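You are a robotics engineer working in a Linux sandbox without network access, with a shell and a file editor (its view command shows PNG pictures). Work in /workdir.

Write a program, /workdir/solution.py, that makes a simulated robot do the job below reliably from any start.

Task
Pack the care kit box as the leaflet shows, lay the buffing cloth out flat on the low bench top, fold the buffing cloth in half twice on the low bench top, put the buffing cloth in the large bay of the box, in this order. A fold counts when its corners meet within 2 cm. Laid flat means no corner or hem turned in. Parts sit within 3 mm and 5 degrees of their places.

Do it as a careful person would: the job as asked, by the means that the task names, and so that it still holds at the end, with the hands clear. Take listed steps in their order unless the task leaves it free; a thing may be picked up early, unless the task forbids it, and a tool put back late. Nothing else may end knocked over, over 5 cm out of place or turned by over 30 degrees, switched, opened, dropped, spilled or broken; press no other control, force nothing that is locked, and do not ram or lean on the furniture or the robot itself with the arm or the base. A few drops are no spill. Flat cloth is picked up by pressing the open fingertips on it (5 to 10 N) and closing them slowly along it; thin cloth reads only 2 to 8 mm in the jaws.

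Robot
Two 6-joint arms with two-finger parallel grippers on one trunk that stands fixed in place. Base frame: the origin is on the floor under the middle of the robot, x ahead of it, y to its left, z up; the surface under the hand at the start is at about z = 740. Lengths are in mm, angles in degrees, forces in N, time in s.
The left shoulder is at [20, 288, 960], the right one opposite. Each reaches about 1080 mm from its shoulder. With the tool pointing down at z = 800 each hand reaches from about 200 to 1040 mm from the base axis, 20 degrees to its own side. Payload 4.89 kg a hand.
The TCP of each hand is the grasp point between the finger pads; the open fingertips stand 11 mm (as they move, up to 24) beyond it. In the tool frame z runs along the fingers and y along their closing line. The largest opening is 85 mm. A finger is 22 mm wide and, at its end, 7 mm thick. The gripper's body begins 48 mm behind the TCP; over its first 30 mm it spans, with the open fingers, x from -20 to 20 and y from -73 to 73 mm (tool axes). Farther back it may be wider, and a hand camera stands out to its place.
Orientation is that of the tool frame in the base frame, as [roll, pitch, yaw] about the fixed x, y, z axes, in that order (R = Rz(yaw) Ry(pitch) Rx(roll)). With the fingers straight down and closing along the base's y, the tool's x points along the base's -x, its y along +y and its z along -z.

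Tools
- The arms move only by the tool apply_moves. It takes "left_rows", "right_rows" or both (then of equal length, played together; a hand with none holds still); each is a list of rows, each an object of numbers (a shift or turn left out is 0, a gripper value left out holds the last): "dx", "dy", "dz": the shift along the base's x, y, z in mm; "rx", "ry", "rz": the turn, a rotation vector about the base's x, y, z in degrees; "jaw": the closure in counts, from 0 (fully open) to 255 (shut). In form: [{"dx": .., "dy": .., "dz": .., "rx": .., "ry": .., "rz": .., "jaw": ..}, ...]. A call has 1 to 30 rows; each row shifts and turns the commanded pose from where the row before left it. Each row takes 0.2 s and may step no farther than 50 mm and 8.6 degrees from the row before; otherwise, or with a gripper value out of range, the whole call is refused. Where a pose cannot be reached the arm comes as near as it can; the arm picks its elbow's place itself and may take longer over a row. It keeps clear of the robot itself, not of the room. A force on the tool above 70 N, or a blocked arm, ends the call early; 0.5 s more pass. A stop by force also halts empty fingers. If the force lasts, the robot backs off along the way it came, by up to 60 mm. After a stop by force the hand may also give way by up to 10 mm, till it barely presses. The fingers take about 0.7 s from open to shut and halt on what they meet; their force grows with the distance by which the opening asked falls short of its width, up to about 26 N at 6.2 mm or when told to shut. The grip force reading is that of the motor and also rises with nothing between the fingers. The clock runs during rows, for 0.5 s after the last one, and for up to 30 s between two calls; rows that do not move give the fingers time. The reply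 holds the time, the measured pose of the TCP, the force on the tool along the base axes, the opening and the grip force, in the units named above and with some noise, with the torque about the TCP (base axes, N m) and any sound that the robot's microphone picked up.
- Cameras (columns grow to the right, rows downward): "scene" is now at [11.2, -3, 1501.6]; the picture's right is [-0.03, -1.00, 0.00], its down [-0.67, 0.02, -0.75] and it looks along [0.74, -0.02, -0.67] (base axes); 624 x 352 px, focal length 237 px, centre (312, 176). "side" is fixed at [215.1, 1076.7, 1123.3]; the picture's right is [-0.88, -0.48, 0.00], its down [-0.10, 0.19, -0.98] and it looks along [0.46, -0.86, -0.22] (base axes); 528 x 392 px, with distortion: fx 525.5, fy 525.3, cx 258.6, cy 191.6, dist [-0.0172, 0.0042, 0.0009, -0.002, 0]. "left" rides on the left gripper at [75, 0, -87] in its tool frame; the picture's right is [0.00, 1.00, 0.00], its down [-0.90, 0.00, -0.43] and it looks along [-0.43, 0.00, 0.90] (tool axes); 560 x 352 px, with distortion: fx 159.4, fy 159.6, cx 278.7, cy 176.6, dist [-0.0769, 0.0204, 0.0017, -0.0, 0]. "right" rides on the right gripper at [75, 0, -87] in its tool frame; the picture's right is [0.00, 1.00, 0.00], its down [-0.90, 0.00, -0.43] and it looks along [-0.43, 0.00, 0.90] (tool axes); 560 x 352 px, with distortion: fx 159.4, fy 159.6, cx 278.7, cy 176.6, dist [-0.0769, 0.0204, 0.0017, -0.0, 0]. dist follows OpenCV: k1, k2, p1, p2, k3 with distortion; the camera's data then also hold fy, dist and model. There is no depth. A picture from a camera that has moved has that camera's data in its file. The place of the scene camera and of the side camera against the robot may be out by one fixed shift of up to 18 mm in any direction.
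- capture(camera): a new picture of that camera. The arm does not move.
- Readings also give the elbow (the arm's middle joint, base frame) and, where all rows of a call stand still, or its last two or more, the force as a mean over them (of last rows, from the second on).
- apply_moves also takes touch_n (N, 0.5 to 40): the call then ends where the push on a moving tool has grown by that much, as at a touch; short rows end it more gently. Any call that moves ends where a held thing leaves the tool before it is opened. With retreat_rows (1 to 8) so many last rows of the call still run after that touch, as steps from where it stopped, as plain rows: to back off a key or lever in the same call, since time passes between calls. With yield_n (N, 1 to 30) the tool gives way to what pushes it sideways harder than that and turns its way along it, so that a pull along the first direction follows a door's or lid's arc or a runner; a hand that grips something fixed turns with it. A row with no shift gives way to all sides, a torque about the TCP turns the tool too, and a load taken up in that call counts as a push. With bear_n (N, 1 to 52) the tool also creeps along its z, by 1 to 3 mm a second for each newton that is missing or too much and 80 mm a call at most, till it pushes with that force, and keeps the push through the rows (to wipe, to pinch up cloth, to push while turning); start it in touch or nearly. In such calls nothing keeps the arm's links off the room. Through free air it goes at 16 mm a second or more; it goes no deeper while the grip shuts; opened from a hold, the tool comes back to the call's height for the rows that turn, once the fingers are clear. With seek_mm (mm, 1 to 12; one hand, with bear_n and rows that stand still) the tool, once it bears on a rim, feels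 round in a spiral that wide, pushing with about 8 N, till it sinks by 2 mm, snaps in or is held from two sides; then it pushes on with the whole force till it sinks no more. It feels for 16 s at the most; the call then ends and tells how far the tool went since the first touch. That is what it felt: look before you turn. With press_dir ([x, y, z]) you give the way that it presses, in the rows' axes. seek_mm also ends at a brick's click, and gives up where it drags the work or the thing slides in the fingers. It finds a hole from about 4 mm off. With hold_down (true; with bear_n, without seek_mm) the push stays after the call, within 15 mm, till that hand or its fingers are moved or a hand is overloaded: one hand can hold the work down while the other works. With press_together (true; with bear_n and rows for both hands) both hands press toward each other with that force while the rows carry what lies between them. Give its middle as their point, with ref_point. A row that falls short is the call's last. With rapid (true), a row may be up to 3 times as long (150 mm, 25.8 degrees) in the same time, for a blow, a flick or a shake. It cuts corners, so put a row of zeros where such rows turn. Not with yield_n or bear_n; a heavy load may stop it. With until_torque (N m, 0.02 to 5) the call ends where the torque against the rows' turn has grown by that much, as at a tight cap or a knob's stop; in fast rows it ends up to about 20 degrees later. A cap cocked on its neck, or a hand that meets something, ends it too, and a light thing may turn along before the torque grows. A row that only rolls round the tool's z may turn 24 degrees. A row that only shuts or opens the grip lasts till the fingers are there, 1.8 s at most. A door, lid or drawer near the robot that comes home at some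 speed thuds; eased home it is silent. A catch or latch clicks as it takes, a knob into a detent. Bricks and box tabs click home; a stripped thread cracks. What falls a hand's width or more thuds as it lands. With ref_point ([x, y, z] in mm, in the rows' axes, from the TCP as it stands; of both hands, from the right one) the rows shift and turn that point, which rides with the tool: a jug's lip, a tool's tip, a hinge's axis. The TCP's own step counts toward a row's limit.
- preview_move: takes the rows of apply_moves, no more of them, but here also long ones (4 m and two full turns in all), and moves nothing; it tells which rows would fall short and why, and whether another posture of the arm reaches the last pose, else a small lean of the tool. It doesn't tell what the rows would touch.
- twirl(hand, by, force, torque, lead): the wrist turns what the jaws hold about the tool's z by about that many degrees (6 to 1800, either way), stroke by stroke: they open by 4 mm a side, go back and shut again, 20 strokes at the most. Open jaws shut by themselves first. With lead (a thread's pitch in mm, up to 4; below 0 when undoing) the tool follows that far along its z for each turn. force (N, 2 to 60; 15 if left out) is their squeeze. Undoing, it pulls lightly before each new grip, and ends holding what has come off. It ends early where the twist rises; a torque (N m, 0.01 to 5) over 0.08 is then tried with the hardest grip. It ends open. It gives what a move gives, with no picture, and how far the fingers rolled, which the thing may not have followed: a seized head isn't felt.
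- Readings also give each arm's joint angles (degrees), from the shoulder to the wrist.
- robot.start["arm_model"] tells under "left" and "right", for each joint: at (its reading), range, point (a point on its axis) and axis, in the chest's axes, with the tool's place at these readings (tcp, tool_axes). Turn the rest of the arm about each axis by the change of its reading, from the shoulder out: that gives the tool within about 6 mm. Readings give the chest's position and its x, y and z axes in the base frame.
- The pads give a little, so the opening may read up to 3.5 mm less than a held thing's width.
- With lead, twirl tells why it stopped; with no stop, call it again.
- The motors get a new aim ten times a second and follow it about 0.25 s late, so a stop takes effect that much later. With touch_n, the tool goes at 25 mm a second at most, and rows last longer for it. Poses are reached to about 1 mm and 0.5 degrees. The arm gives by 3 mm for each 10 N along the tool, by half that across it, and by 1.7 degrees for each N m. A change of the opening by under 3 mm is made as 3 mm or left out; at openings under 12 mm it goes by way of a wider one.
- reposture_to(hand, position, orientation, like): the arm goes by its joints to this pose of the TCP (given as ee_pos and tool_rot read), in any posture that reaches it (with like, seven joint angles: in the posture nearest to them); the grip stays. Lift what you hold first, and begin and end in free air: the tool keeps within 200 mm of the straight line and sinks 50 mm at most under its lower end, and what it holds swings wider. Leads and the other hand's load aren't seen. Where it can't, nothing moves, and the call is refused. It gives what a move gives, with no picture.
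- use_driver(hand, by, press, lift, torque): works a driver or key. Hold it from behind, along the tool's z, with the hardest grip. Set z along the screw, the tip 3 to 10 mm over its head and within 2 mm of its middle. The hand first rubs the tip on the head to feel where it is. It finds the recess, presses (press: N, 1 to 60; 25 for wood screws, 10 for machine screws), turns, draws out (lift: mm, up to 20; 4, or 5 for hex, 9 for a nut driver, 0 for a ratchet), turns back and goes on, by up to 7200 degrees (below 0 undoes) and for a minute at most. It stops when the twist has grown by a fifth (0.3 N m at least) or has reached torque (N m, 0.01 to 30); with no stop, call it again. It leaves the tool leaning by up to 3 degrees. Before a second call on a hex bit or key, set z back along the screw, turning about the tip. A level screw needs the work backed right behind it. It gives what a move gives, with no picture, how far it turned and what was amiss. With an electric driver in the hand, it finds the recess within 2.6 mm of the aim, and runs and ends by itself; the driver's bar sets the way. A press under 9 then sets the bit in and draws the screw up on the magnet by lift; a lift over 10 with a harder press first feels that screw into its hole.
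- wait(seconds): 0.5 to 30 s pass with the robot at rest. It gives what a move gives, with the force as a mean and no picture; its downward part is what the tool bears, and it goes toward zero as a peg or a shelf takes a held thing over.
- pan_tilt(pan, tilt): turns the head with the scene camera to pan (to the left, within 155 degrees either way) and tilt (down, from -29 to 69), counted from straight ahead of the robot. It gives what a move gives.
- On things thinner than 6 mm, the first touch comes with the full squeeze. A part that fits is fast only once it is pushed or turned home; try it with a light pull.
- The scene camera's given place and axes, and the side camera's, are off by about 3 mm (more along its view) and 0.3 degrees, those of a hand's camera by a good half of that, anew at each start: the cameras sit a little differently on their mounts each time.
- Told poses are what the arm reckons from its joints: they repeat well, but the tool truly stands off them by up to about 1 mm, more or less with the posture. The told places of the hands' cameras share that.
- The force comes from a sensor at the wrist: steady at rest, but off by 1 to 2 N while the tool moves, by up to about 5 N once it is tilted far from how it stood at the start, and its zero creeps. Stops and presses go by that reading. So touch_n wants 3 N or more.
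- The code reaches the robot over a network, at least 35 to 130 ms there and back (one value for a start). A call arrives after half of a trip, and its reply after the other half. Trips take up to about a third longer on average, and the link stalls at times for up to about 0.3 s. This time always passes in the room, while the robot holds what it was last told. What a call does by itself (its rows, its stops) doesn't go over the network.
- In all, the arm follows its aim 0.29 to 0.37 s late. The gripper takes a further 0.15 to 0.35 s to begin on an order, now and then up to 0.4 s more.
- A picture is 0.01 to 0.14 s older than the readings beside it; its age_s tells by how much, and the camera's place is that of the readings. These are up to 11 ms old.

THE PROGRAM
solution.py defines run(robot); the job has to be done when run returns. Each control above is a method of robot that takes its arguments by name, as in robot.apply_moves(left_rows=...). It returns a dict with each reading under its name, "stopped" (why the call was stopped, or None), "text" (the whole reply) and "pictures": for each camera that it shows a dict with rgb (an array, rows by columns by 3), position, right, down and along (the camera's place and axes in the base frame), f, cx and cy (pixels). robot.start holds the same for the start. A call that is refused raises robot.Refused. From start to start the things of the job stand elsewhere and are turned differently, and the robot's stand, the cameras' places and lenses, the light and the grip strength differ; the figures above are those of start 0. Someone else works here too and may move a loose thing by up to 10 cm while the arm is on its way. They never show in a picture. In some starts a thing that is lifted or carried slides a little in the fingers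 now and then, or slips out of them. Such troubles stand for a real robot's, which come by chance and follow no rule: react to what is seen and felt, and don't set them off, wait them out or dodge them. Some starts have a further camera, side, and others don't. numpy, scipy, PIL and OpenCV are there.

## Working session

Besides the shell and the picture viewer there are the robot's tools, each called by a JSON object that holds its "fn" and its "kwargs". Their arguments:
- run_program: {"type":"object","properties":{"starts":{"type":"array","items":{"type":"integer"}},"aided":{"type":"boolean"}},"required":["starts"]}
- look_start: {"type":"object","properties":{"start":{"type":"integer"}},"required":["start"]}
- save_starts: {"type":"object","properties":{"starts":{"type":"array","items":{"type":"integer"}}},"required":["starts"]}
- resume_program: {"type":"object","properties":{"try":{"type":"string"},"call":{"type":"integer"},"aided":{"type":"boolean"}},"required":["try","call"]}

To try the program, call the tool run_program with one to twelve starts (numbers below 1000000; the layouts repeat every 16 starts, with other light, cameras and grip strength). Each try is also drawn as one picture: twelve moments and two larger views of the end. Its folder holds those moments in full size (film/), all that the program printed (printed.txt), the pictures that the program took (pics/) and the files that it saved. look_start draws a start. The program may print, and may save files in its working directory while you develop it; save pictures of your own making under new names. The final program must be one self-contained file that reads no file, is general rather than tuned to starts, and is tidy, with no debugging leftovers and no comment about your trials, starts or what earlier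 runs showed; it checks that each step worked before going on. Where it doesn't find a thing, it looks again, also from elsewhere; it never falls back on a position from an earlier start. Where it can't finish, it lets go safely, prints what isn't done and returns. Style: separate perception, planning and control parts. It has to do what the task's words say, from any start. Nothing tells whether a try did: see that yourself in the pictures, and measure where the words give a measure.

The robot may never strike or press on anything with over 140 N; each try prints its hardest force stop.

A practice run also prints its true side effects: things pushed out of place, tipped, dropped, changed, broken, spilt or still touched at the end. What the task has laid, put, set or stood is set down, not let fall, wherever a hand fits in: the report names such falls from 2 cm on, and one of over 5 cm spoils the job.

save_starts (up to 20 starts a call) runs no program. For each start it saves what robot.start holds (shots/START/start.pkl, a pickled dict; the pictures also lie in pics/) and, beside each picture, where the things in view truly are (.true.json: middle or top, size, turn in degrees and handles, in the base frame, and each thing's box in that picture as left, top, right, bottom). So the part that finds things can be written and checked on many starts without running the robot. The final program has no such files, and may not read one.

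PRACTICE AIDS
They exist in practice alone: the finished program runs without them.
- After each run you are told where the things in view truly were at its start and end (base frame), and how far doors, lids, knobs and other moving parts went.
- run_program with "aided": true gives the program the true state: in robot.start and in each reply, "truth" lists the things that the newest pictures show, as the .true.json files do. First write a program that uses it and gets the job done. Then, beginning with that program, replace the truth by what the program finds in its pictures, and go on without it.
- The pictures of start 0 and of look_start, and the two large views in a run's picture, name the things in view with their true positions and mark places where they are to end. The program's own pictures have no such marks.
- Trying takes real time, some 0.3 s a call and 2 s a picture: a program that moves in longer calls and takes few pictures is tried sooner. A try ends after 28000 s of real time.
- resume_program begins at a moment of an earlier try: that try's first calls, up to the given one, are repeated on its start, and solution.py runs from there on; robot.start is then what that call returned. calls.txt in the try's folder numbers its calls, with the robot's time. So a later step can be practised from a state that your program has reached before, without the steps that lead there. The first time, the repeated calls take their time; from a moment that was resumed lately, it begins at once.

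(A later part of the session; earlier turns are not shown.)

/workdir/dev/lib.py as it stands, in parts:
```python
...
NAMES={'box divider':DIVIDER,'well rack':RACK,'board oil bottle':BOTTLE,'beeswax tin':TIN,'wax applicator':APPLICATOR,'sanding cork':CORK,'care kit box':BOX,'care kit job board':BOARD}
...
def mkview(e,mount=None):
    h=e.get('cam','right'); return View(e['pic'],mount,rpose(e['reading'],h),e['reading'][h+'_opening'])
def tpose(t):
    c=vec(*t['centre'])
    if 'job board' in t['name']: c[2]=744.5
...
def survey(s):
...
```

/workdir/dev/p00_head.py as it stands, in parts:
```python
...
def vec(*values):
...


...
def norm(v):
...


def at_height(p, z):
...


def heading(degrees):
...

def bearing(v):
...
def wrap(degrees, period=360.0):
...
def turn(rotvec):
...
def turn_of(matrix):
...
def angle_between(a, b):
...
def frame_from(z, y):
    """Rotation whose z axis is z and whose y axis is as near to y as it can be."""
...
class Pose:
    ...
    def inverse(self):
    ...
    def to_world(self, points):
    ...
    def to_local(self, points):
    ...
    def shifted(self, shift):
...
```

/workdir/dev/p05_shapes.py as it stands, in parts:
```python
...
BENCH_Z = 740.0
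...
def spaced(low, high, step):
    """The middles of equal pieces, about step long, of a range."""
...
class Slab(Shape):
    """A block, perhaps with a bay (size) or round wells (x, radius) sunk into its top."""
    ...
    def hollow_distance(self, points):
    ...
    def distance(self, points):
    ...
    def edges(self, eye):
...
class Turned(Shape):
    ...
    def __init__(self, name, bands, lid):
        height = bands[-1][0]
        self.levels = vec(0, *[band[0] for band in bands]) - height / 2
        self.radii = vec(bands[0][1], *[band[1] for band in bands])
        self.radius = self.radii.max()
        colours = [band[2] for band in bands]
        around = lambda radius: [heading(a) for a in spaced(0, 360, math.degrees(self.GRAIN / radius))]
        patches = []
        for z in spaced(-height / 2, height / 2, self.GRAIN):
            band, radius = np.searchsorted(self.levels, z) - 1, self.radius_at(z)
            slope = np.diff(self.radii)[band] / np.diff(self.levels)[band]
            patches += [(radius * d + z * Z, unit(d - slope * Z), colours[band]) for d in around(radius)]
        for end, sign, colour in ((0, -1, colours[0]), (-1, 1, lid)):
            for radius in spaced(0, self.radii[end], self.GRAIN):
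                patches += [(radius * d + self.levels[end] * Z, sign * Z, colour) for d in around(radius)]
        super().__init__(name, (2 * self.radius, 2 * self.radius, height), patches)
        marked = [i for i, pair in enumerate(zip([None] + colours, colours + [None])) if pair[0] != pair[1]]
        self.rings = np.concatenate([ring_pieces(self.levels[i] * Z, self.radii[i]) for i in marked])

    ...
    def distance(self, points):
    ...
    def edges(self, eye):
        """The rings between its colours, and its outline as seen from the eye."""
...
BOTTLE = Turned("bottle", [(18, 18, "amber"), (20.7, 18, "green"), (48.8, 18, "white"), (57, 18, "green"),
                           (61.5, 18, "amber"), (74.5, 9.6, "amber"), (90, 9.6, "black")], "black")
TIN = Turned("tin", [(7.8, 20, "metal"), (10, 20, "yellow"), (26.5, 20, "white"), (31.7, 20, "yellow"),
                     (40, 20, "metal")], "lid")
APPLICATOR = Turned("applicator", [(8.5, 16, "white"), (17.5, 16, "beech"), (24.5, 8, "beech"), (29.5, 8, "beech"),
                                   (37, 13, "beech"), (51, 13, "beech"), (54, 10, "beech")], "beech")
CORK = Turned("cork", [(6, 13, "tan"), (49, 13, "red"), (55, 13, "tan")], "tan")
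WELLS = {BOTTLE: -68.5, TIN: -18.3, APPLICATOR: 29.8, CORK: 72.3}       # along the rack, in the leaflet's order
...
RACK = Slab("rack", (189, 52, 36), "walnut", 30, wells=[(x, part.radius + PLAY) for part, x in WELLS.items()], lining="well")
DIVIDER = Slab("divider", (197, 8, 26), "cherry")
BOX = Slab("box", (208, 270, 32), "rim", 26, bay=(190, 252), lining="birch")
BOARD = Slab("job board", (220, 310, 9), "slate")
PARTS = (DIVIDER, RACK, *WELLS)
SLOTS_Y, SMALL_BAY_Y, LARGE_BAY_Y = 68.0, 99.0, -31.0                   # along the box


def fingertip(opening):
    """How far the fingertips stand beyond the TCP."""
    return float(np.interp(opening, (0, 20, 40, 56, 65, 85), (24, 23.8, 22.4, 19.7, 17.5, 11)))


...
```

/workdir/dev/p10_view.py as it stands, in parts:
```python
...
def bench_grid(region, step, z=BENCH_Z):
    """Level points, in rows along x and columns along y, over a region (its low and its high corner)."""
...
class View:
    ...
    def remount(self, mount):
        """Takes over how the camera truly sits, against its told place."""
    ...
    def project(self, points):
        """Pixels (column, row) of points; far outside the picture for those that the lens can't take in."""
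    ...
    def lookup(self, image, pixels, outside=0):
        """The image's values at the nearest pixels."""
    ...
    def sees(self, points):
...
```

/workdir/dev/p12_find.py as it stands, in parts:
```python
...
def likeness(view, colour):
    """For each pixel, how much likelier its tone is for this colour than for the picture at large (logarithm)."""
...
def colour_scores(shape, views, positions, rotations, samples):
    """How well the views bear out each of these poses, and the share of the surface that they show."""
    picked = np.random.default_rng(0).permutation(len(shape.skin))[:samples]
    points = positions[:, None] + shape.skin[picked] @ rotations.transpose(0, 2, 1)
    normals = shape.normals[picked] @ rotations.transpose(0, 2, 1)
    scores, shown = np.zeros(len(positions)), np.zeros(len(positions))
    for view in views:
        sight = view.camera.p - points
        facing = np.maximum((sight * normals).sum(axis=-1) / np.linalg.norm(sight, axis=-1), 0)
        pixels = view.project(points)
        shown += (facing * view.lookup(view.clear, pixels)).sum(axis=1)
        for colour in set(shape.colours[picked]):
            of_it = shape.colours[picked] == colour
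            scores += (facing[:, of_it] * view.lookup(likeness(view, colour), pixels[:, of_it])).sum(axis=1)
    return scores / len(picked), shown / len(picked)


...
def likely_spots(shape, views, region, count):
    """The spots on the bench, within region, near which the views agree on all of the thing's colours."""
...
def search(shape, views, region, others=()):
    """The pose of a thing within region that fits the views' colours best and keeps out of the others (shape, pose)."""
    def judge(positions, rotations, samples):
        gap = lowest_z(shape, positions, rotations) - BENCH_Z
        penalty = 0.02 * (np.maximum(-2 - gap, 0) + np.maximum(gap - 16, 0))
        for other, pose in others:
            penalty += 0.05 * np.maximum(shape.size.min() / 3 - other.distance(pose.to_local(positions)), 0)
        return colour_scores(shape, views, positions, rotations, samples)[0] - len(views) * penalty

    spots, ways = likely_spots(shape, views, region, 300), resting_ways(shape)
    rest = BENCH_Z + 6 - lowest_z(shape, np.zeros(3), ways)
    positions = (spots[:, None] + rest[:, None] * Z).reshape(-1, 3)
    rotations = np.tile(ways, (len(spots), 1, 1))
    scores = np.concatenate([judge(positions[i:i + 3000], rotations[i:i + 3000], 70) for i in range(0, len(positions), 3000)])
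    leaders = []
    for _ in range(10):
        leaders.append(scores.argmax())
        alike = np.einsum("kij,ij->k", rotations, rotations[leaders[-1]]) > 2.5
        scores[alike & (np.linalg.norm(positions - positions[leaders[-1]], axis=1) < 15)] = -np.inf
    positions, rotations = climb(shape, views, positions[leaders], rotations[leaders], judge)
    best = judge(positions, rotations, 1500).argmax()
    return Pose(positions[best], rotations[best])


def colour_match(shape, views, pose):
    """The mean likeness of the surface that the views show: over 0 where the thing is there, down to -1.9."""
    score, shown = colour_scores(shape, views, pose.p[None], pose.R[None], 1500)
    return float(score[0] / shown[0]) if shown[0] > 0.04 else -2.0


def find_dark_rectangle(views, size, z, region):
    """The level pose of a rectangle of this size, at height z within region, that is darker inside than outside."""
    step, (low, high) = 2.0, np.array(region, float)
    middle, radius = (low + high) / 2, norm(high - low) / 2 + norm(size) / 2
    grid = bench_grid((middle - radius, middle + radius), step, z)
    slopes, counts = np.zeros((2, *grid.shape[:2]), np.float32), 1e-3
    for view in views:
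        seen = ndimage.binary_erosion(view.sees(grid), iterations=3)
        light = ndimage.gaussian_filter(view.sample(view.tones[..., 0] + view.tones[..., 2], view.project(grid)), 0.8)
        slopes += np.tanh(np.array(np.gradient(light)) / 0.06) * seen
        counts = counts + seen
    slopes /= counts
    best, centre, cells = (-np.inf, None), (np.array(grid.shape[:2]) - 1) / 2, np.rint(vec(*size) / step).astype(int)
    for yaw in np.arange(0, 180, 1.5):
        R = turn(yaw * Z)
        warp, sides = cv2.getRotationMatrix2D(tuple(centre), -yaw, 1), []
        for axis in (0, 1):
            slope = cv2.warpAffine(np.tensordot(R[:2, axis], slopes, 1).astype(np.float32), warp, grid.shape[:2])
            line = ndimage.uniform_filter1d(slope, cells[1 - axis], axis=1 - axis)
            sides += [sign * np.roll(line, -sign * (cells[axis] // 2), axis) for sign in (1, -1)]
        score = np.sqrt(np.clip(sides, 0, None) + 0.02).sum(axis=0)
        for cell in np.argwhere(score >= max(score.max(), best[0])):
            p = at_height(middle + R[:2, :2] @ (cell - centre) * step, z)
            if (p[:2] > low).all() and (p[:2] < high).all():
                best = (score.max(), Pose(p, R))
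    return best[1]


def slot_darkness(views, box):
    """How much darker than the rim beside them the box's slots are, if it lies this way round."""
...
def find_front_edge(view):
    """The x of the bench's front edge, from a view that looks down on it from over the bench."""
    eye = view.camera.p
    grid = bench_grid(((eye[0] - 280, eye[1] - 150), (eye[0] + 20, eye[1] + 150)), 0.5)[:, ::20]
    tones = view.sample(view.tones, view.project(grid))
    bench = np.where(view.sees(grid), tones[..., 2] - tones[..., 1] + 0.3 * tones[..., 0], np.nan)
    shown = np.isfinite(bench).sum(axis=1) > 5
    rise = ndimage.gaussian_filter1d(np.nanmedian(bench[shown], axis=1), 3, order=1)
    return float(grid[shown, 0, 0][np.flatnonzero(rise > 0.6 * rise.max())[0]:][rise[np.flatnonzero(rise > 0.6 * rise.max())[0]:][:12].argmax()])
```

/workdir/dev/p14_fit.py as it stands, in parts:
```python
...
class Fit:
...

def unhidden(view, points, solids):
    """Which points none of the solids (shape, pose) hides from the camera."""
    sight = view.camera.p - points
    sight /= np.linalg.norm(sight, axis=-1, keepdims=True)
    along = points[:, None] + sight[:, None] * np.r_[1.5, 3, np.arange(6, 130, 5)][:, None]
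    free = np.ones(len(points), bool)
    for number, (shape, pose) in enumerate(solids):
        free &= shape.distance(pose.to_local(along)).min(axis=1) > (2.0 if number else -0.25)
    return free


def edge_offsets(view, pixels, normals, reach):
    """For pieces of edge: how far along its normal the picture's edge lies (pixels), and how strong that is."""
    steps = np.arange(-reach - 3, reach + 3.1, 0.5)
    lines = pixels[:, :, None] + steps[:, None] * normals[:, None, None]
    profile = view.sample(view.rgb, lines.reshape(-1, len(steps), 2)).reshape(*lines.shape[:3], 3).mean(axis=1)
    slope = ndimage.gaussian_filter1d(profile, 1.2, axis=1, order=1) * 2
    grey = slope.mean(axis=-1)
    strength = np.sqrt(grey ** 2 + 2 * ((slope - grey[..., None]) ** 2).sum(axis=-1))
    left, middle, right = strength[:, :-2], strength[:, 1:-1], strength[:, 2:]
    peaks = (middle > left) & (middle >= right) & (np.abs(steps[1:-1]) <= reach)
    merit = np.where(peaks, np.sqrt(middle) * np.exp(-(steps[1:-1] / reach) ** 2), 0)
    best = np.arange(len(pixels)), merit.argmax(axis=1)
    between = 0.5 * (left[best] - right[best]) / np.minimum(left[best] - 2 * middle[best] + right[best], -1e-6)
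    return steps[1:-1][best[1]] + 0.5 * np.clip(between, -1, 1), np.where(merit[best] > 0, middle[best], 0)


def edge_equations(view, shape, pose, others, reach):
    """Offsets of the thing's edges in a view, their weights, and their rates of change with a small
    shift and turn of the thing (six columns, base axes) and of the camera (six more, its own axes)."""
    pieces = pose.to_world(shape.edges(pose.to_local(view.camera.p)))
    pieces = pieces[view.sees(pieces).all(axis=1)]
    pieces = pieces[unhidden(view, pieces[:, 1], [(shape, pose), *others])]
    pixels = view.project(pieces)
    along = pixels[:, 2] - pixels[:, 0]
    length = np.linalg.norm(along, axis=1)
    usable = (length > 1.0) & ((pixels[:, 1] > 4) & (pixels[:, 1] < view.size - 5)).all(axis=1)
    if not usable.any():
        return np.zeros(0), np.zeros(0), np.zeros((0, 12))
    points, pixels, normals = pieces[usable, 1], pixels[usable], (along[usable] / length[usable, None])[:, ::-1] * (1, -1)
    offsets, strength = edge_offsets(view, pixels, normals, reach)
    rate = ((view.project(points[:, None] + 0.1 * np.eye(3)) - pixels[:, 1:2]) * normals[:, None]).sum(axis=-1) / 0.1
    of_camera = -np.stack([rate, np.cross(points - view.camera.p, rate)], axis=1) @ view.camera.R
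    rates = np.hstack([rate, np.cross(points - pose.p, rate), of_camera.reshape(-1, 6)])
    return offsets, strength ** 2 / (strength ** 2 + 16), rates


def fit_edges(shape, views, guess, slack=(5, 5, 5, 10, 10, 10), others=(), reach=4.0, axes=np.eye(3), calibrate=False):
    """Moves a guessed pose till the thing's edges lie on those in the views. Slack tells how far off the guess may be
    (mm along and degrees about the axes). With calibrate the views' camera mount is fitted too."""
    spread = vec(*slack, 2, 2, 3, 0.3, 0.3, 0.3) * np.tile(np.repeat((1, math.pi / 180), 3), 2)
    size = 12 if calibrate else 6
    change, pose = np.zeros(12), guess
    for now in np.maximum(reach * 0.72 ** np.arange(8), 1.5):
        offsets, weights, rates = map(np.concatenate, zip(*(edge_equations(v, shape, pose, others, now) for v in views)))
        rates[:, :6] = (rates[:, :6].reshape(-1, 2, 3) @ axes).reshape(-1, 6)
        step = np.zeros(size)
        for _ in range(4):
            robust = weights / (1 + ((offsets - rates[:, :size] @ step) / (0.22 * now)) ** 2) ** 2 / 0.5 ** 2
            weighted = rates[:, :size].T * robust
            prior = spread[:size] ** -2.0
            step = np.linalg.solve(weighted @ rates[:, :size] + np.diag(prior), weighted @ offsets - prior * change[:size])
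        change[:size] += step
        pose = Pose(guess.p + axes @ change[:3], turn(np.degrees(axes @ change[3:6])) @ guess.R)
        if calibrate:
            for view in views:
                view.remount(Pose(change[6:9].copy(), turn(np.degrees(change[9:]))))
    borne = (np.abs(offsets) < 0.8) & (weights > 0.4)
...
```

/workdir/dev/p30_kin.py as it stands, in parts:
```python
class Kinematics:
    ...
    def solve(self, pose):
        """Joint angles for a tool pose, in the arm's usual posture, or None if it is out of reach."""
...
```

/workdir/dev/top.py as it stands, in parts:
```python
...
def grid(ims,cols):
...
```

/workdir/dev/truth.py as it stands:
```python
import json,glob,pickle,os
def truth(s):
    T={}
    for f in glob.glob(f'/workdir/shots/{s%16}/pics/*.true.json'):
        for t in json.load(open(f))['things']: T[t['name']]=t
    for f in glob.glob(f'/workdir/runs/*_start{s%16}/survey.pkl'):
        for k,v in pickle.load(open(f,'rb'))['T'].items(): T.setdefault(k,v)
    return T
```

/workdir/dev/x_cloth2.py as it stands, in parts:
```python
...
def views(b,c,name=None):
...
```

View /workdir/pics/b.png

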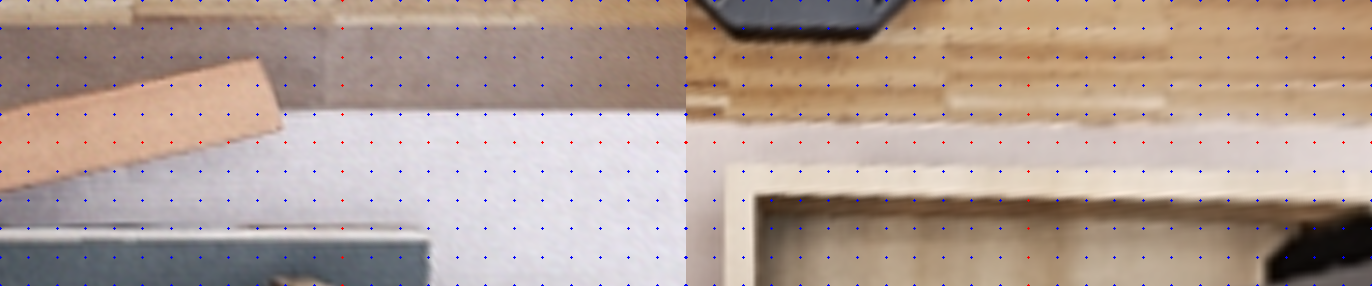

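```bash
cd /workdir
python3 - <<'E'
f='dev/p05_shapes.py'; s=open(f).read()
s=s.replace('''        for z in spaced(-height / 2, height / 2, self.GRAIN):''','''        for z in spaced(-height / 2, height / 2, self.GRAIN / 2):''')
s=s.replace('''            for radius in spaced(0, self.radii[end], self.GRAIN):''','''            for radius in spaced(0, self.radii[end], self.GRAIN / 2):''')
s=s.replace('''BOX = Slab("box", (208, 270, 32), "rim", 26, bay=(190, 252), lining="birch")
BOARD = Slab("job board", (220, 310, 9), "slate")
''','''BOX = Slab("box", (208, 270, 32), "birch", 26, bay=(190, 252), lining="birch")
BOARD = Slab("job board", (220, 310, 9), "slate")
HOLDER = Slab("holder", (15, 29, 11), "birch")
HOLDERS = (vec(-59.5, 125, 10), vec(59.5, 125, 10))                      # on the board
''')
s=s.replace('''def fingertip(opening):''','''CAMERA = vec(75, 0, -87)                                                 # in the tool frame


def fingertip(opening):''').replace('''# along the box


CAMERA''','''# along the box
CAMERA''')
open(f,'w').write(s)
f='dev/p12_find.py'; s=open(f).read()
a=s.index('    rise = ndimage.gaussian_filter1d(np.nanmedian')
s=s[:a]+'''    rise = ndimage.gaussian_filter1d(np.nanmedian(bench[shown], axis=1), 3, order=1)
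    first = np.argmax(rise > 0.6 * rise.max())
    return float(grid[shown, 0, 0][first + rise[first:first + 12].argmax()])
'''
open(f,'w').write(s)
f='dev/p14_fit.py'; s=open(f).read()
a=s.index('def edge_equations')
s=s[:a]+'''def edge_equations(view, shape, pose, others, reach):
    """Offsets of the thing's edges in a view, their weights, and how they change with a small shift and turn of it."""
    pieces = pose.to_world(shape.edges(pose.to_local(view.camera.p)))
    pieces = pieces[view.sees(pieces).all(axis=1)]
    pieces = pieces[unhidden(view, pieces[:, 1], [(shape, pose), *others])]
    pixels = view.project(pieces)
    along = pixels[:, 2] - pixels[:, 0]
    length = np.linalg.norm(along, axis=1)
    usable = (length > 1.0) & ((pixels[:, 1] > 4) & (pixels[:, 1] < view.size - 5)).all(axis=1)
    if not usable.any():
        return np.zeros(0), np.zeros(0), np.zeros((0, 2, 3))
    points, pixels, normals = pieces[usable, 1], pixels[usable], (along[usable] / length[usable, None])[:, ::-1] * (1, -1)
    offsets, strength = edge_offsets(view, pixels, normals, reach)
    rate = ((view.project(points[:, None] + 0.1 * np.eye(3)) - pixels[:, 1:2]) * normals[:, None]).sum(axis=-1) / 0.1
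    return offsets, strength ** 2 / (strength ** 2 + 16), np.stack([rate, np.radians(np.cross(points - pose.p, rate))], axis=1)


def fit_edges(shape, views, guess, slack, others=(), axes=np.eye(3), start=np.zeros(6)):
    """Moves a guessed pose till the thing's edges lie on those in the views.
    Slack tells how far off the guess may be, in mm along and degrees about the axes."""
    change, prior = np.array(start, float), vec(*slack) ** -2.0
    changed = lambda: Pose(guess.p + axes @ change[:3], turn(axes @ change[3:]) @ guess.R)
    for reach in (4, 3, 2.5, 2, 1.5, 1.5, 1.5):
        offsets, weights, rates = map(np.concatenate, zip(*(edge_equations(v, shape, changed(), others, reach) for v in views)))
        rates, step = (rates @ axes).reshape(-1, 6), np.zeros(6)
        for _ in range(4):
            weighted = rates.T * weights / (1 + ((offsets - rates @ step) / (0.3 * reach)) ** 2) ** 2 / 0.5 ** 2
            step = np.linalg.solve(weighted @ rates + np.diag(prior), weighted @ offsets - prior * change)
        change += step
    borne = (np.abs(offsets) < 0.7) & (weights > 0.4)
    return Fit(changed(), float(borne.sum() / max(len(borne), 1)), int(borne.sum()))


def best_fit(shape, views, guess, slack, others=(), axes=np.eye(3)):
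    """The best of the edge fits that begin at the guess and all round it."""
    starts = [np.zeros(6)] + [sign * slack[i] * np.eye(6)[i] for i in range(6) if slack[i] >= 3 for sign in (1, -1)]
    return max((fit_edges(shape, views, guess, slack, others, axes, start) for start in starts), key=lambda fit: fit.count * fit.support)


def fit_mount(views, guess):
    """How a hand's camera sits against its told place, from several views of the empty box; None if they don't show it."""
    rim = BOX.pieces[BOX.pieces[:, 1, 2] > 0, 1]
    sightings = []
    for view in views:
        fit = best_fit(BOX, [view], guess, (5, 5, 4, 0.5, 0.5, 2))
        points = rim[view.sees(fit.pose.to_world(rim))]
        if fit.support > 0.7 and fit.count > 80:
            sightings.append((view, points, view.project(fit.pose.to_world(points))))
    if len(sightings) < 3:
        return None

    def errors(change):
        box = Pose(guess.p + at_height(change[6:8], 0), turn(change[8] * Z) @ guess.R)
        for view, _, _ in sightings:
            view.remount(Pose(change[:3], turn(change[3:6])))
        misses = [(view.project(box.to_world(points)) - pixels).ravel() for view, points, pixels in sightings]
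        return np.concatenate(misses + [change[:6] / (2, 2, 3, 0.3, 0.3, 0.3)])

    change = optimize.least_squares(errors, np.zeros(9), loss="soft_l1").x
    return Pose(change[:3], turn(change[3:6])) if np.median(np.abs(errors(change))) < 0.5 else None
'''
open(f,'w').write(s)
E
cat > dev/p20_scene.py <<'E'


# ======================================================================================
# Perception: what is known of the bench
# ======================================================================================
def level_pose(p, yaw):
    return Pose(np.asarray(p, float), turn(yaw * Z))


def tilt_of(pose):
    return angle_between(pose.R[:, 2], Z)


def plain_pose(shape, pose):
    """Of the poses in which a symmetrical part looks the same, the one that is most nearly upright."""
    R = pose.R
    if shape is DIVIDER and (R[2, 2] if abs(R[2, 2]) > 0.7 else R[2, 1]) < 0 or shape is CORK and R[2, 2] < 0:
        R = R @ turn(180 * X)
    if isinstance(shape, Turned):
        R = frame_from(R[:, 2], np.cross(Z, R[:, 2]) if tilt_of(Pose(pose.p, R)) % 175 > 5 else Y)
    return Pose(pose.p, R)


def around(p, distance):
    return p[:2] - distance, p[:2] + distance


class Scene:
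    """The last known places of the rigid things, the cloth's footprint and the bench's front edge."""

    def __init__(self):
        self.front = None
        self.places = {}
        self.packed = []
        self.cloth = np.zeros((0, 3))

    def solids(self, without=None):
        return [(shape, pose) for shape, pose in self.places.items() if shape not in (without, BOARD)]

    def seat(self, part):
        """Where a part belongs."""
        if part in WELLS:
            return self.places[RACK] @ Pose(vec(WELLS[part], 0, RACK.half[2] - RACK.depth + part.height / 2), np.eye(3))
        along = SLOTS_Y if part is DIVIDER else SMALL_BAY_Y
        return self.places[BOX] @ level_pose((0, along, BOX.half[2] - BOX.depth + part.height / 2), 0)

    def put_box(self, pose):
        """Notes the box's place; what is packed goes with it."""
        for part in self.packed:
            self.places[part] = pose @ self.places[BOX].inverse() @ self.places[part]
        self.places[BOX] = pose

    def refit_box(self, views, guess, slack=(4, 4, 0.3, 0.1, 0.1, 2), others=()):
        """Fits the box near a guess; tells whether it is there."""
        inside = [(part, guess @ self.places[BOX].inverse() @ self.places[part]) for part in self.packed]
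        fit = best_fit(BOX, views, guess, slack, inside + list(others))
        if fit.support < 0.6 or fit.count < 40:
            return False
        self.put_box(fit.pose)
        return True

    def find_box(self, views, region, others=()):
        """Looks for the box within region; which way round it lies is taken from its last place."""
        rim = find_dark_rectangle(views, BOX.bay, BENCH_Z + BOX.height, region)
        if rim is None:
            return False
        last = bearing(self.places[BOX].R[:, 0]) if BOX in self.places else 0.0
        guess = level_pose(rim.p - BOX.half[2] * Z, last + wrap(bearing(rim.R[:, 0]) - last, 180))
        return self.refit_box(views, guess, others=others)

    def orient_box(self, views):
        """Tells the empty box's ends apart by its slots."""
        ways = [self.places[BOX], self.places[BOX] @ level_pose((0, 0, 0), 180)]
        darkness = [slot_darkness(views, way) for way in ways]
        self.places[BOX] = ways[int(np.argmax(darkness))]
        return abs(darkness[0] - darkness[1]) > 0.08

    def find_board(self, views, region):
        top = find_dark_rectangle(views, BOARD.size[:2] - 4, BENCH_Z + BOARD.height, region)
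        if top is not None:
            self.places[BOARD] = level_pose(top.p - BOARD.half[2] * Z, 90 + wrap(bearing(top.R[:, 0]) - 90, 180))

    def refit_part(self, part, views, guess):
        """Fits a part near a guess, either way round; tells whether it is there."""
        others = self.solids(without=part)
        flips = {TIN: [turn(180 * X)], RACK: [turn(180 * Z)]}.get(part, [])
        fits = [best_fit(part, views, Pose(guess.p, guess.R @ R), (3, 3, 3, 6, 6, 6), others) for R in [np.eye(3)] + flips]
        match, fit = max(((colour_match(part, views, f.pose, others), f) for f in fits), key=lambda pair: pair[0] + 2 * pair[1].support)
        if match < 0.3 or fit.support < 0.5:
            return False
        self.places[part] = plain_pose(part, fit.pose)
        return True

    def find_part(self, part, views, region):
        (x0, y0), high = region
        pose = search(part, views, ((max(x0, self.front - 15), y0), high), self.solids(without=part))
        return self.refit_part(part, views, pose)

    def has_gone(self, part, views):
        """Whether the views show that a part is no longer at its last place."""
        return colour_match(part, views, self.places[part], self.solids(without=part), unseen=1.0) < -0.2

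    def obstacles(self, middle, without=None, reach=220.0):
        """Points on all that stands near a place, and the room that a hand has to leave to each."""
        floor = bench_grid(around(middle, reach), 5).reshape(-1, 3)
        ground = [floor[floor[:, 0] > self.front - 3]]
        things = [self.cloth + height * Z for height in (3, 15, 30, 42)]
        for shape, pose in self.places.items():
            if shape is BOARD:
                ground.append(pose.to_world(BOARD.skin[BOARD.normals[:, 2] >= 0]))
                things += [pose.to_world(HOLDER.skin + holder) for holder in HOLDERS]
            elif shape is BOX:
                things.append(pose.to_world(BOX.skin[(BOX.hollow_distance(BOX.skin) > 0) & (BOX.normals[:, 2] >= 0)]))
            elif shape is not without:
                things.append(pose.to_world(shape.skin))
        near = lambda points: points[(np.abs(points[:, :2] - middle[:2]) < reach).all(axis=1)]
        return near(np.concatenate(ground)), near(np.concatenate(things))

    def skyline(self, a, b, without=None, width=110.0):
        """The height of the tallest thing near the way from a to b."""
        _, things = self.obstacles((a + b) / 2, without, norm(b - a) / 2 + width)
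        way = (b - a)[:2]
        shares = np.clip((things[:, :2] - a[:2]) @ way / max(way @ way, 1.0), 0, 1)
        near = np.linalg.norm(things[:, :2] - a[:2] - shares[:, None] * way, axis=1) < width
        return float(things[near, 2].max(initial=BENCH_Z + BOARD.height))
E
python3 - <<'E'
f='/workdir/dev/p12_find.py'; s=open(f).read()
a=s.index('def colour_match'); b=s.index('def find_dark_rectangle')
s=s[:a]+'''def unhidden(view, points, solids):
    """Which points none of the solids (shape, pose) hides from the camera. The points lie on the first of them."""
    sight = view.camera.p - points
    sight /= np.linalg.norm(sight, axis=-1, keepdims=True)
    along = points[:, None] + sight[:, None] * np.r_[1.5, 3, np.arange(6, 130, 5)][:, None]
    free = np.ones(len(points), bool)
    for number, (shape, pose) in enumerate(solids):
        free &= shape.distance(pose.to_local(along)).min(axis=1) > (2.0 if number else -0.25)
    return free


def colour_match(shape, views, pose, others=(), unseen=-2.0):
    """The mean likeness of the surface that the views show: over 0 where the thing is there, down to -1.9."""
    picked = np.random.default_rng(0).permutation(len(shape.skin))[:800]
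    points, normals, colours = pose.to_world(shape.skin[picked]), shape.normals[picked] @ pose.R.T, shape.colours[picked]
    total, shown = 0.0, 0.0
    for view in views:
        sight = view.camera.p - points
        facing = np.maximum((sight * normals).sum(axis=1) / np.linalg.norm(sight, axis=1), 0)
        facing *= view.sees(points) & unhidden(view, points, [(shape, pose), *others])
        shown += facing.sum()
        for colour in set(colours):
            total += facing[colours == colour] @ view.lookup(likeness(view, colour), view.project(points[colours == colour]))
    return float(total / shown) if shown > 0.06 * len(picked) else unseen


'''+s[b:]
s=s.replace('''"""How well the views bear out each of these poses, and the share of the surface that they show."""''','''"""How well the views bear out each of these poses."""''')
s=s.replace("    scores, shown = np.zeros(len(positions)), np.zeros(len(positions))\n","    scores = np.zeros(len(positions))\n").replace("        shown += (facing * view.lookup(view.clear, pixels)).sum(axis=1)\n","").replace("return scores / len(picked), shown / len(picked)","return scores / len(picked)").replace("rotations, samples)[0] - len","rotations, samples) - len")
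open(f,'w').write(s)
f='/workdir/dev/p14_fit.py'; s=open(f).read()
a=s.index('def unhidden'); b=s.index('def edge_offsets'); s=s[:a]+s[b:]
open(f,'w').write(s)
E
cat > dev/t_find.py <<'E'
exec(open('/workdir/dev/lib.py').read())
import time
INV={v:k for k,v in NAMES.items()}
for s in map(int,sys.argv[1:]):
    D,T=survey(s); R=[e for e in D if e['cam']=='right']; V=[mkview(e) for e in R if e['tag']=='rsurvey']; sc=Scene(); sc.front=610; t0=time.time()
    L=[mkview(e) for e in D if e['cam']=='left']; ok=sc.find_box(L[:1],((700,-100),(1000,350))); M=fit_mount(L,level_pose(at_height(sc.places[BOX].p,756),bearing(sc.places[BOX].R[:,0])))
    print(s,'box',ok,(sc.places[BOX].p-tpose(T['care kit box']).p).round(1),M and (M.p.round(1),turn_of(M.R).round(2)),'%.1fs'%(time.time()-t0))
    for sh in (RACK,BOTTLE,DIVIDER,CORK,TIN,APPLICATOR):
        t0=time.time(); ok=sc.find_part(sh,V,((600,-780),(1100,-260))); t=T[INV[sh]]
        if not ok: print('   NOT FOUND',sh.name); continue
        P=sc.places[sh]; out='   %-10s %s tilt %.0f (%d) col %.2f %.1fs'%(sh.name,(P.p-tpose(t).p).round(1),tilt_of(P),t['tilt'],colour_match(sh,V,P),time.time()-t0)
        C=[mkview(e) for e in R if e['tag']==INV[sh]]; ok=sc.refit_part(sh,C,P); P=sc.places[sh]
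        print(out,'| close',ok,(P.p-tpose(t).p).round(1),'tilt %.0f col %.2f'%(tilt_of(P),colour_match(sh,C,P)),'flip %.2f'%colour_match(sh,C,Pose(P.p,P.R@turn(180*X))) if sh is TIN else '','away %.1f'%max(colour_match(sh,C,P.shifted(45*heading(a))) for a in range(0,360,45)))
E
python3 dev/t_find.py 1 2 3 4 5 8 10 11
```

```text
1 box True [-4.1  1.  -0.9] (array([-0.9,  2.4,  0.2]), array([-0.31,  0.02, -0.15])) 1.4s
   NOT FOUND rack
   NOT FOUND bottle
   NOT FOUND divider
   NOT FOUND cork
   NOT FOUND tin
   NOT FOUND applicator
2 box True [-0.2 -1.4 -0.4] (array([-0.6,  0.8, -2.7]), array([-0.23,  0.14,  0.2 ])) 1.2s
   NOT FOUND rack
   NOT FOUND bottle
   NOT FOUND divider
   NOT FOUND cork
   NOT FOUND tin
   NOT FOUND applicator
3 box True [-3.9 -1.  -0.5] (array([-0.3,  1.9, -1.5]), array([-0.19,  0.06, -0.07])) 1.2s
   NOT FOUND rack
   NOT FOUND bottle
   NOT FOUND divider
   NOT FOUND cork
   NOT FOUND tin
   NOT FOUND applicator
4 box True [-0.9 -2.4 -0.5] (array([ 0.2,  0.6, -1.6]), array([-0.02,  0.3 , -0.08])) 1.1s
   NOT FOUND rack
   NOT FOUND bottle
   NOT FOUND divider
   NOT FOUND cork
   NOT FOUND tin
   NOT FOUND applicator
5 box True [-1.6 -2.2 -0.6] (array([1.7, 1.2, 0.1]), array([-0.12,  0.11, -0.14])) 1.1s
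   NOT FOUND rack
   NOT FOUND bottle
   NOT FOUND divider
   NOT FOUND cork
   NOT FOUND tin
   NOT FOUND applicator
8 box True [-2.  -0.3 -0.2] (array([ 0.5,  1.5, -1.2]), array([-0.35,  0.03,  0.13])) 1.0s
   NOT FOUND rack
   NOT FOUND bottle
   NOT FOUND divider
   NOT FOUND cork
   NOT FOUND tin
   NOT FOUND applicatorTraceback (most recent call last):
  File "/workdir/dev/t_find.py", line 6, in <module>
    L=[mkview(e) for e in D if e['cam']=='left']; ok=sc.find_box(L[:1],((700,-100),(1000,350))); M=fit_mount(L,level_pose(at_height(sc.places[BOX].p,756),bearing(sc.places[BOX].R[:,0])))
                                                                                                                                    ~~~~~~~~~^^^^^
KeyError: <__main__.Slab object at 0x7f5c200b3890>
```

```bash
cd /workdir; cat > /tmp/v.py <<'E'
exec(open('/workdir/dev/lib.py').read())
D,T=survey(1); V=[mkview(e) for e in D if e['tag']=='rsurvey']
P=search(RACK,V,((600,-780),(1100,-260))); print(P.p,colour_match(RACK,V,P)); print(likely_spots(RACK,V,((600,-780),(1100,-260)),3))
E
python3 /tmp/v.py
```

```text
[ 760.91526037 -501.60675291 1474.48279406] -2.0
[[ 762.5 -502.5  740. ]
 [ 762.5 -497.5  740. ]
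 [ 762.5 -507.5  740. ]]
```

```bash
cd /workdir; sed -i 's/rest = BENCH_Z + 6 - lowest_z/rest = 6 - lowest_z/' dev/p12_find.py
python3 - <<'E'
f='/workdir/dev/p20_scene.py'; s=open(f).read()
s=s.replace('''def refit_box(self, views, guess, slack=(4, 4, 0.3, 0.1, 0.1, 2), others=()):
        """Fits the box near a guess; tells whether it is there."""
''','''def refit_box(self, views, guess, others=()):
        """Fits the box near a guess; tells whether it is there."""
        guess = level_pose(at_height(guess.p, BENCH_Z + BOX.half[2]), bearing(guess.R[:, 0]))
''').replace("best_fit(BOX, views, guess, slack, inside","best_fit(BOX, views, guess, (4, 4, 2, 0.05, 0.05, 2), inside")
s=s.replace("guess = level_pose(rim.p - BOX.half[2] * Z, last + wrap(bearing(rim.R[:, 0]) - last, 180))\n        return self.refit_box(views, guess, others=others)","return self.refit_box(views, level_pose(rim.p, last + wrap(bearing(rim.R[:, 0]) - last, 180)), others)")
open(f,'w').write(s)
E
python3 dev/t_find.py 1 2 3 4 > /tmp/a.txt & python3 dev/t_find.py 5 8 10 11 > /tmp/b.txt; wait; cat /tmp/a.txt /tmp/b.txt
```

```text
1 box True [-4.2  0.3 -2.4] (array([-0.9,  2.4,  0.2]), array([-0.31,  0.02, -0.15])) 1.4s
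   rack       [-1.1 -0.8 -0.7] tilt 0 (0) col 1.63 3.1s | close True [-0.7 -0.2 -1.1] tilt 1 col 2.05  away 1.1
   bottle     [-1.1 -0.3 -0.5] tilt 1 (0) col 1.37 1.6s | close True [-1.1  0.1 -0.9] tilt 1 col 1.51  away -1.3
   divider    [-7.5 -3.3 -6.9] tilt 17 (0) col 1.89 1.4s | close True [-4.4 -3.6 -1. ] tilt 13 col 0.80  away 0.4
   cork       [-1.2 -0.7 -0.7] tilt 89 (90) col 1.81 1.2s | close True [-0.7 -0.2 -0.9] tilt 89 col 2.37  away -1.4
   tin        [-1.1 -0.8 -0.4] tilt 90 (90) col 0.97 2.3s | close True [-0.8 -0.5  0.2] tilt 91 col 0.82 flip 0.24 away -0.8
   applicator [-2.3  0.8  0.8] tilt 3 (0) col 1.50 1.1s | close True [-1.1  0.9  2.2] tilt 1 col 1.80  away -1.8
2 box True [-1.  -0.2 -3.7] (array([-0.6,  0.8, -2.7]), array([-0.23,  0.14,  0.2 ])) 1.0s
   rack       [-0.4 -4.9 -2.8] tilt 6 (5) col 1.40 2.7s | close True [ 0.2 -4.4 -2. ] tilt 5 col 2.21  away 1.3
   bottle     [-0.1 -4.1 -0.2] tilt 89 (90) col 1.06 1.5s | close True [ 0.3 -3.4 -0.5] tilt 90 col 1.17  away -1.3
   divider    [-3.1  2.1 -4.5] tilt 105 (102) col 1.03 1.7s | close True [-0.6 -3.  -3.8] tilt 86 col 1.90  away -0.2
   cork       [ 0.1 -4.6 -1.6] tilt 1 (0) col 1.64 1.3s | close True [ 0.  -3.5 -2.1] tilt 1 col 1.96  away -1.7
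   tin        [-0.1 -4.4 -2.8] tilt 1 (0) col 1.89 2.4s | close True [ 0.1 -3.7 -3.1] tilt 2 col 2.20 flip 1.20 away -0.7
   applicator [-0.8 -4.9 -2.4] tilt 3 (0) col 1.38 1.5s | close True [ 0.1 -3.1  0.9] tilt 1 col 1.86  away -1.8
3 box True [-3.4 -0.8 -3.1] (array([-0.3,  1.9, -1.5]), array([-0.2 ,  0.07, -0.07])) 1.3s
   rack       [-1.  -1.3 -0.7] tilt 0 (0) col 1.44 3.5s | close True [-0.8 -1.3 -1.2] tilt 1 col 2.11  away 0.8
   bottle     [-0.6 -1.3 -0.7] tilt 1 (0) col 0.90 1.8s | close True [-0.8 -1.5 -1.6] tilt 1 col 1.46  away -1.2
   divider    [-6.9  0.9 -9.3] tilt 16 (0) col 2.12 1.6s | close True [-4.5 -1.  -4.1] tilt 17 col 0.66  away 0.2
   cork       [-1.5 -0.9 -1.2] tilt 89 (90) col 1.97 1.3s | close True [-1.3 -1.  -1.6] tilt 90 col 2.18  away -1.7
   tin        [-1.3 -1.4 -1.3] tilt 1 (0) col 1.79 2.8s | close True [-1.4 -1.3 -1.8] tilt 1 col 2.22 flip 1.29 away -0.9
   applicator [-1.1 -0.3 -0.7] tilt 1 (0) col 1.54 1.4s | close True [-0.4 -0.6  2. ] tilt 0 col 1.95  away -1.8
4 box True [-0.9 -2.8 -1.4] (array([ 0.2,  0.6, -1.6]), array([-0.02,  0.3 , -0.08])) 1.1s
   rack       [-1.4  0.9 -1.7] tilt 1 (0) col 1.43 2.8s | close True [-1.1  0.9 -1.5] tilt 1 col 2.05  away 1.0
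   bottle     [-1.4  0.4 -1.4] tilt 1 (0) col 1.35 1.6s | close True [-1.2  1.3  1.6] tilt 0 col 1.42  away -1.5
   divider    [-1.2  0.8 -0.8] tilt 77 (102) col 1.23 1.5s | close True [-0.7  0.5 -0.7] tilt 79 col 1.73  away 0.3
   cork       [-1.4  0.6 -1. ] tilt 1 (0) col 1.64 1.3s | close True [-1.4  0.8 -0.4] tilt 0 col 1.94  away -1.6
   tin        [-1.6 -0.4 -0.9] tilt 23 (23) col 1.53 2.5s | close True [-2.1  0.  -2.3] tilt 25 col 1.85 flip 0.71 away -1.3
   applicator [-2.2 -0.3 -1.6] tilt 5 (0) col 1.39 1.3s | close True [-1.1  0.9  0.9] tilt 1 col 1.92  away -1.8
5 box True [-1.4 -2.5 -1.7] (array([1.7, 1.2, 0.1]), array([-0.12,  0.11, -0.14])) 1.3s
   rack       [-1.6 -0.7 -0.8] tilt 0 (0) col 1.70 3.2s | close True [-1.7 -0.4 -0.7] tilt 1 col 2.04  away 1.2
   bottle     [-1.5 -0.  -0.7] tilt 1 (0) col 0.89 1.6s | close True [-1.3 -0.2 -0.5] tilt 1 col 1.39  away -1.1
   divider    [-2.1 -0.3 -1.3] tilt 1 (0) col 1.25 1.5s | close True [-1.5 -0.9  0.5] tilt 1 col 2.10  away -1.1
   cork       [-1.6 -0.5 -0.2] tilt 1 (0) col 1.60 1.3s | close True [-1.6 -0.6  0.3] tilt 1 col 1.95  away -1.8
   tin        [-2.1 -0.4 -0.7] tilt 25 (23) col 0.78 2.4s | close True [-1.9 -0.  -1.7] tilt 25 col 1.43 flip 0.24 away -0.8
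   applicator [-1.6 -0.5 -0.6] tilt 0 (0) col 1.51 1.1s | close True [-1.7 -0.   2.9] tilt 0 col 1.87  away -1.8
8 box True [-2.2 -1.6 -2.8] (array([ 0.5,  1.5, -1.2]), array([-0.35,  0.03,  0.13])) 1.0s
   rack       [-0.6 -2.1  1.5] tilt 0 (0) col 1.66 2.8s | close True [ 0.3 -2.4  1.2] tilt 2 col 1.97  away 0.6
   bottle     [-0.5 -2.5  1.3] tilt 0 (0) col 1.23 1.5s | close True [-0.3 -2.4  1.8] tilt 1 col 1.47  away -1.4
   divider    [-3.4  9.2  2. ] tilt 1 (0) col 1.26 1.7s | close True [-3.   7.7  4.7] tilt 3 col 1.95  away -1.1
   cork       [-0.8 -2.3  0.7] tilt 1 (0) col 1.68 1.3s | close True [-0.9 -1.4  0.4] tilt 1 col 1.80  away -1.6
   tin        [-0.5 -2.7  0.2] tilt 88 (90) col 0.91 2.7s | close True [-0.1 -1.9  3. ] tilt 90 col 0.80 flip 0.35 away -0.5
   applicator [-0.9 -2.1  1.9] tilt 1 (0) col 0.97 1.4s | close True [-1.1 -1.6  3.4] tilt 1 col 1.94  away -1.7
10 box True [-1.3 -1.3 -6.6] (array([-1. ,  2.5, -5.8]), array([-0.12,  0.15,  0.03])) 1.4s
   rack       [-2.2  1.6 -1.7] tilt 0 (0) col 1.69 3.4s | close True [-1.9  2.  -1.5] tilt 1 col 1.84  away 1.0
   bottle     [-2.5  1.6 -1.7] tilt 1 (0) col 1.01 1.8s | close True [-2.1  1.5 -0.6] tilt 1 col 1.28  away -1.4
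   divider    [ -7.5   5.3 -12.5] tilt 14 (0) col 2.26 1.7s | close True [-4.3  5.  -7.4] tilt 15 col 0.69  away 0.2
   cork       [-2.   0.8 -2.3] tilt 89 (90) col 1.77 1.4s | close True [-0.7  0.6 -2.7] tilt 89 col 2.35  away -1.5
   tin        [-3.1  0.6 -1.8] tilt 21 (20) col 0.94 2.8s | close True [-2.5  1.3 -2.3] tilt 20 col 1.72 flip 0.61 away -1.3
   applicator [-2.2  1.1 -1.2] tilt 1 (0) col 1.59 1.4s | close True [-1.6  1.8  1.6] tilt 0 col 1.69  away -1.8
11 box True [-1.  -1.7 -0.2] (array([-0.4,  2.2, -0.4]), array([0.1 , 0.27, 0.14])) 1.2s
   rack       [ 2.  -0.2 -1.9] tilt 0 (0) col 1.69 3.1s | close True [ 1.7 -0.1 -1.8] tilt 0 col 1.90  away 1.1
   bottle     [ 3.1 -0.5 -1.6] tilt 90 (90) col 0.92 1.6s | close True [ 2.4 -0.5 -0.2] tilt 91 col 1.03  away -1.3
   divider    [-0.3  0.1 -9.7] tilt 105 (89) col 1.90 1.5s | close True [ 1.6  0.3 -1.2] tilt 88 col 1.78  away 0.9
   cork       [ 2.7 -1.3 -1.2] tilt 90 (90) col 1.55 1.2s | close True [ 2.3  0.2 -0.4] tilt 90 col 2.19  away -1.7
   tin        [ 1.5  0.2 -1.5] tilt 1 (0) col 1.85 2.4s | close True [ 1.8  0.2 -2.6] tilt 1 col 2.23 flip 1.47 away -0.8
   applicator [-14.5   6.2   3.4] tilt 106 (95) col 0.58 1.2s | close False [-14.5   6.2   3.4] tilt 106 col 0.32  away -1.3
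```

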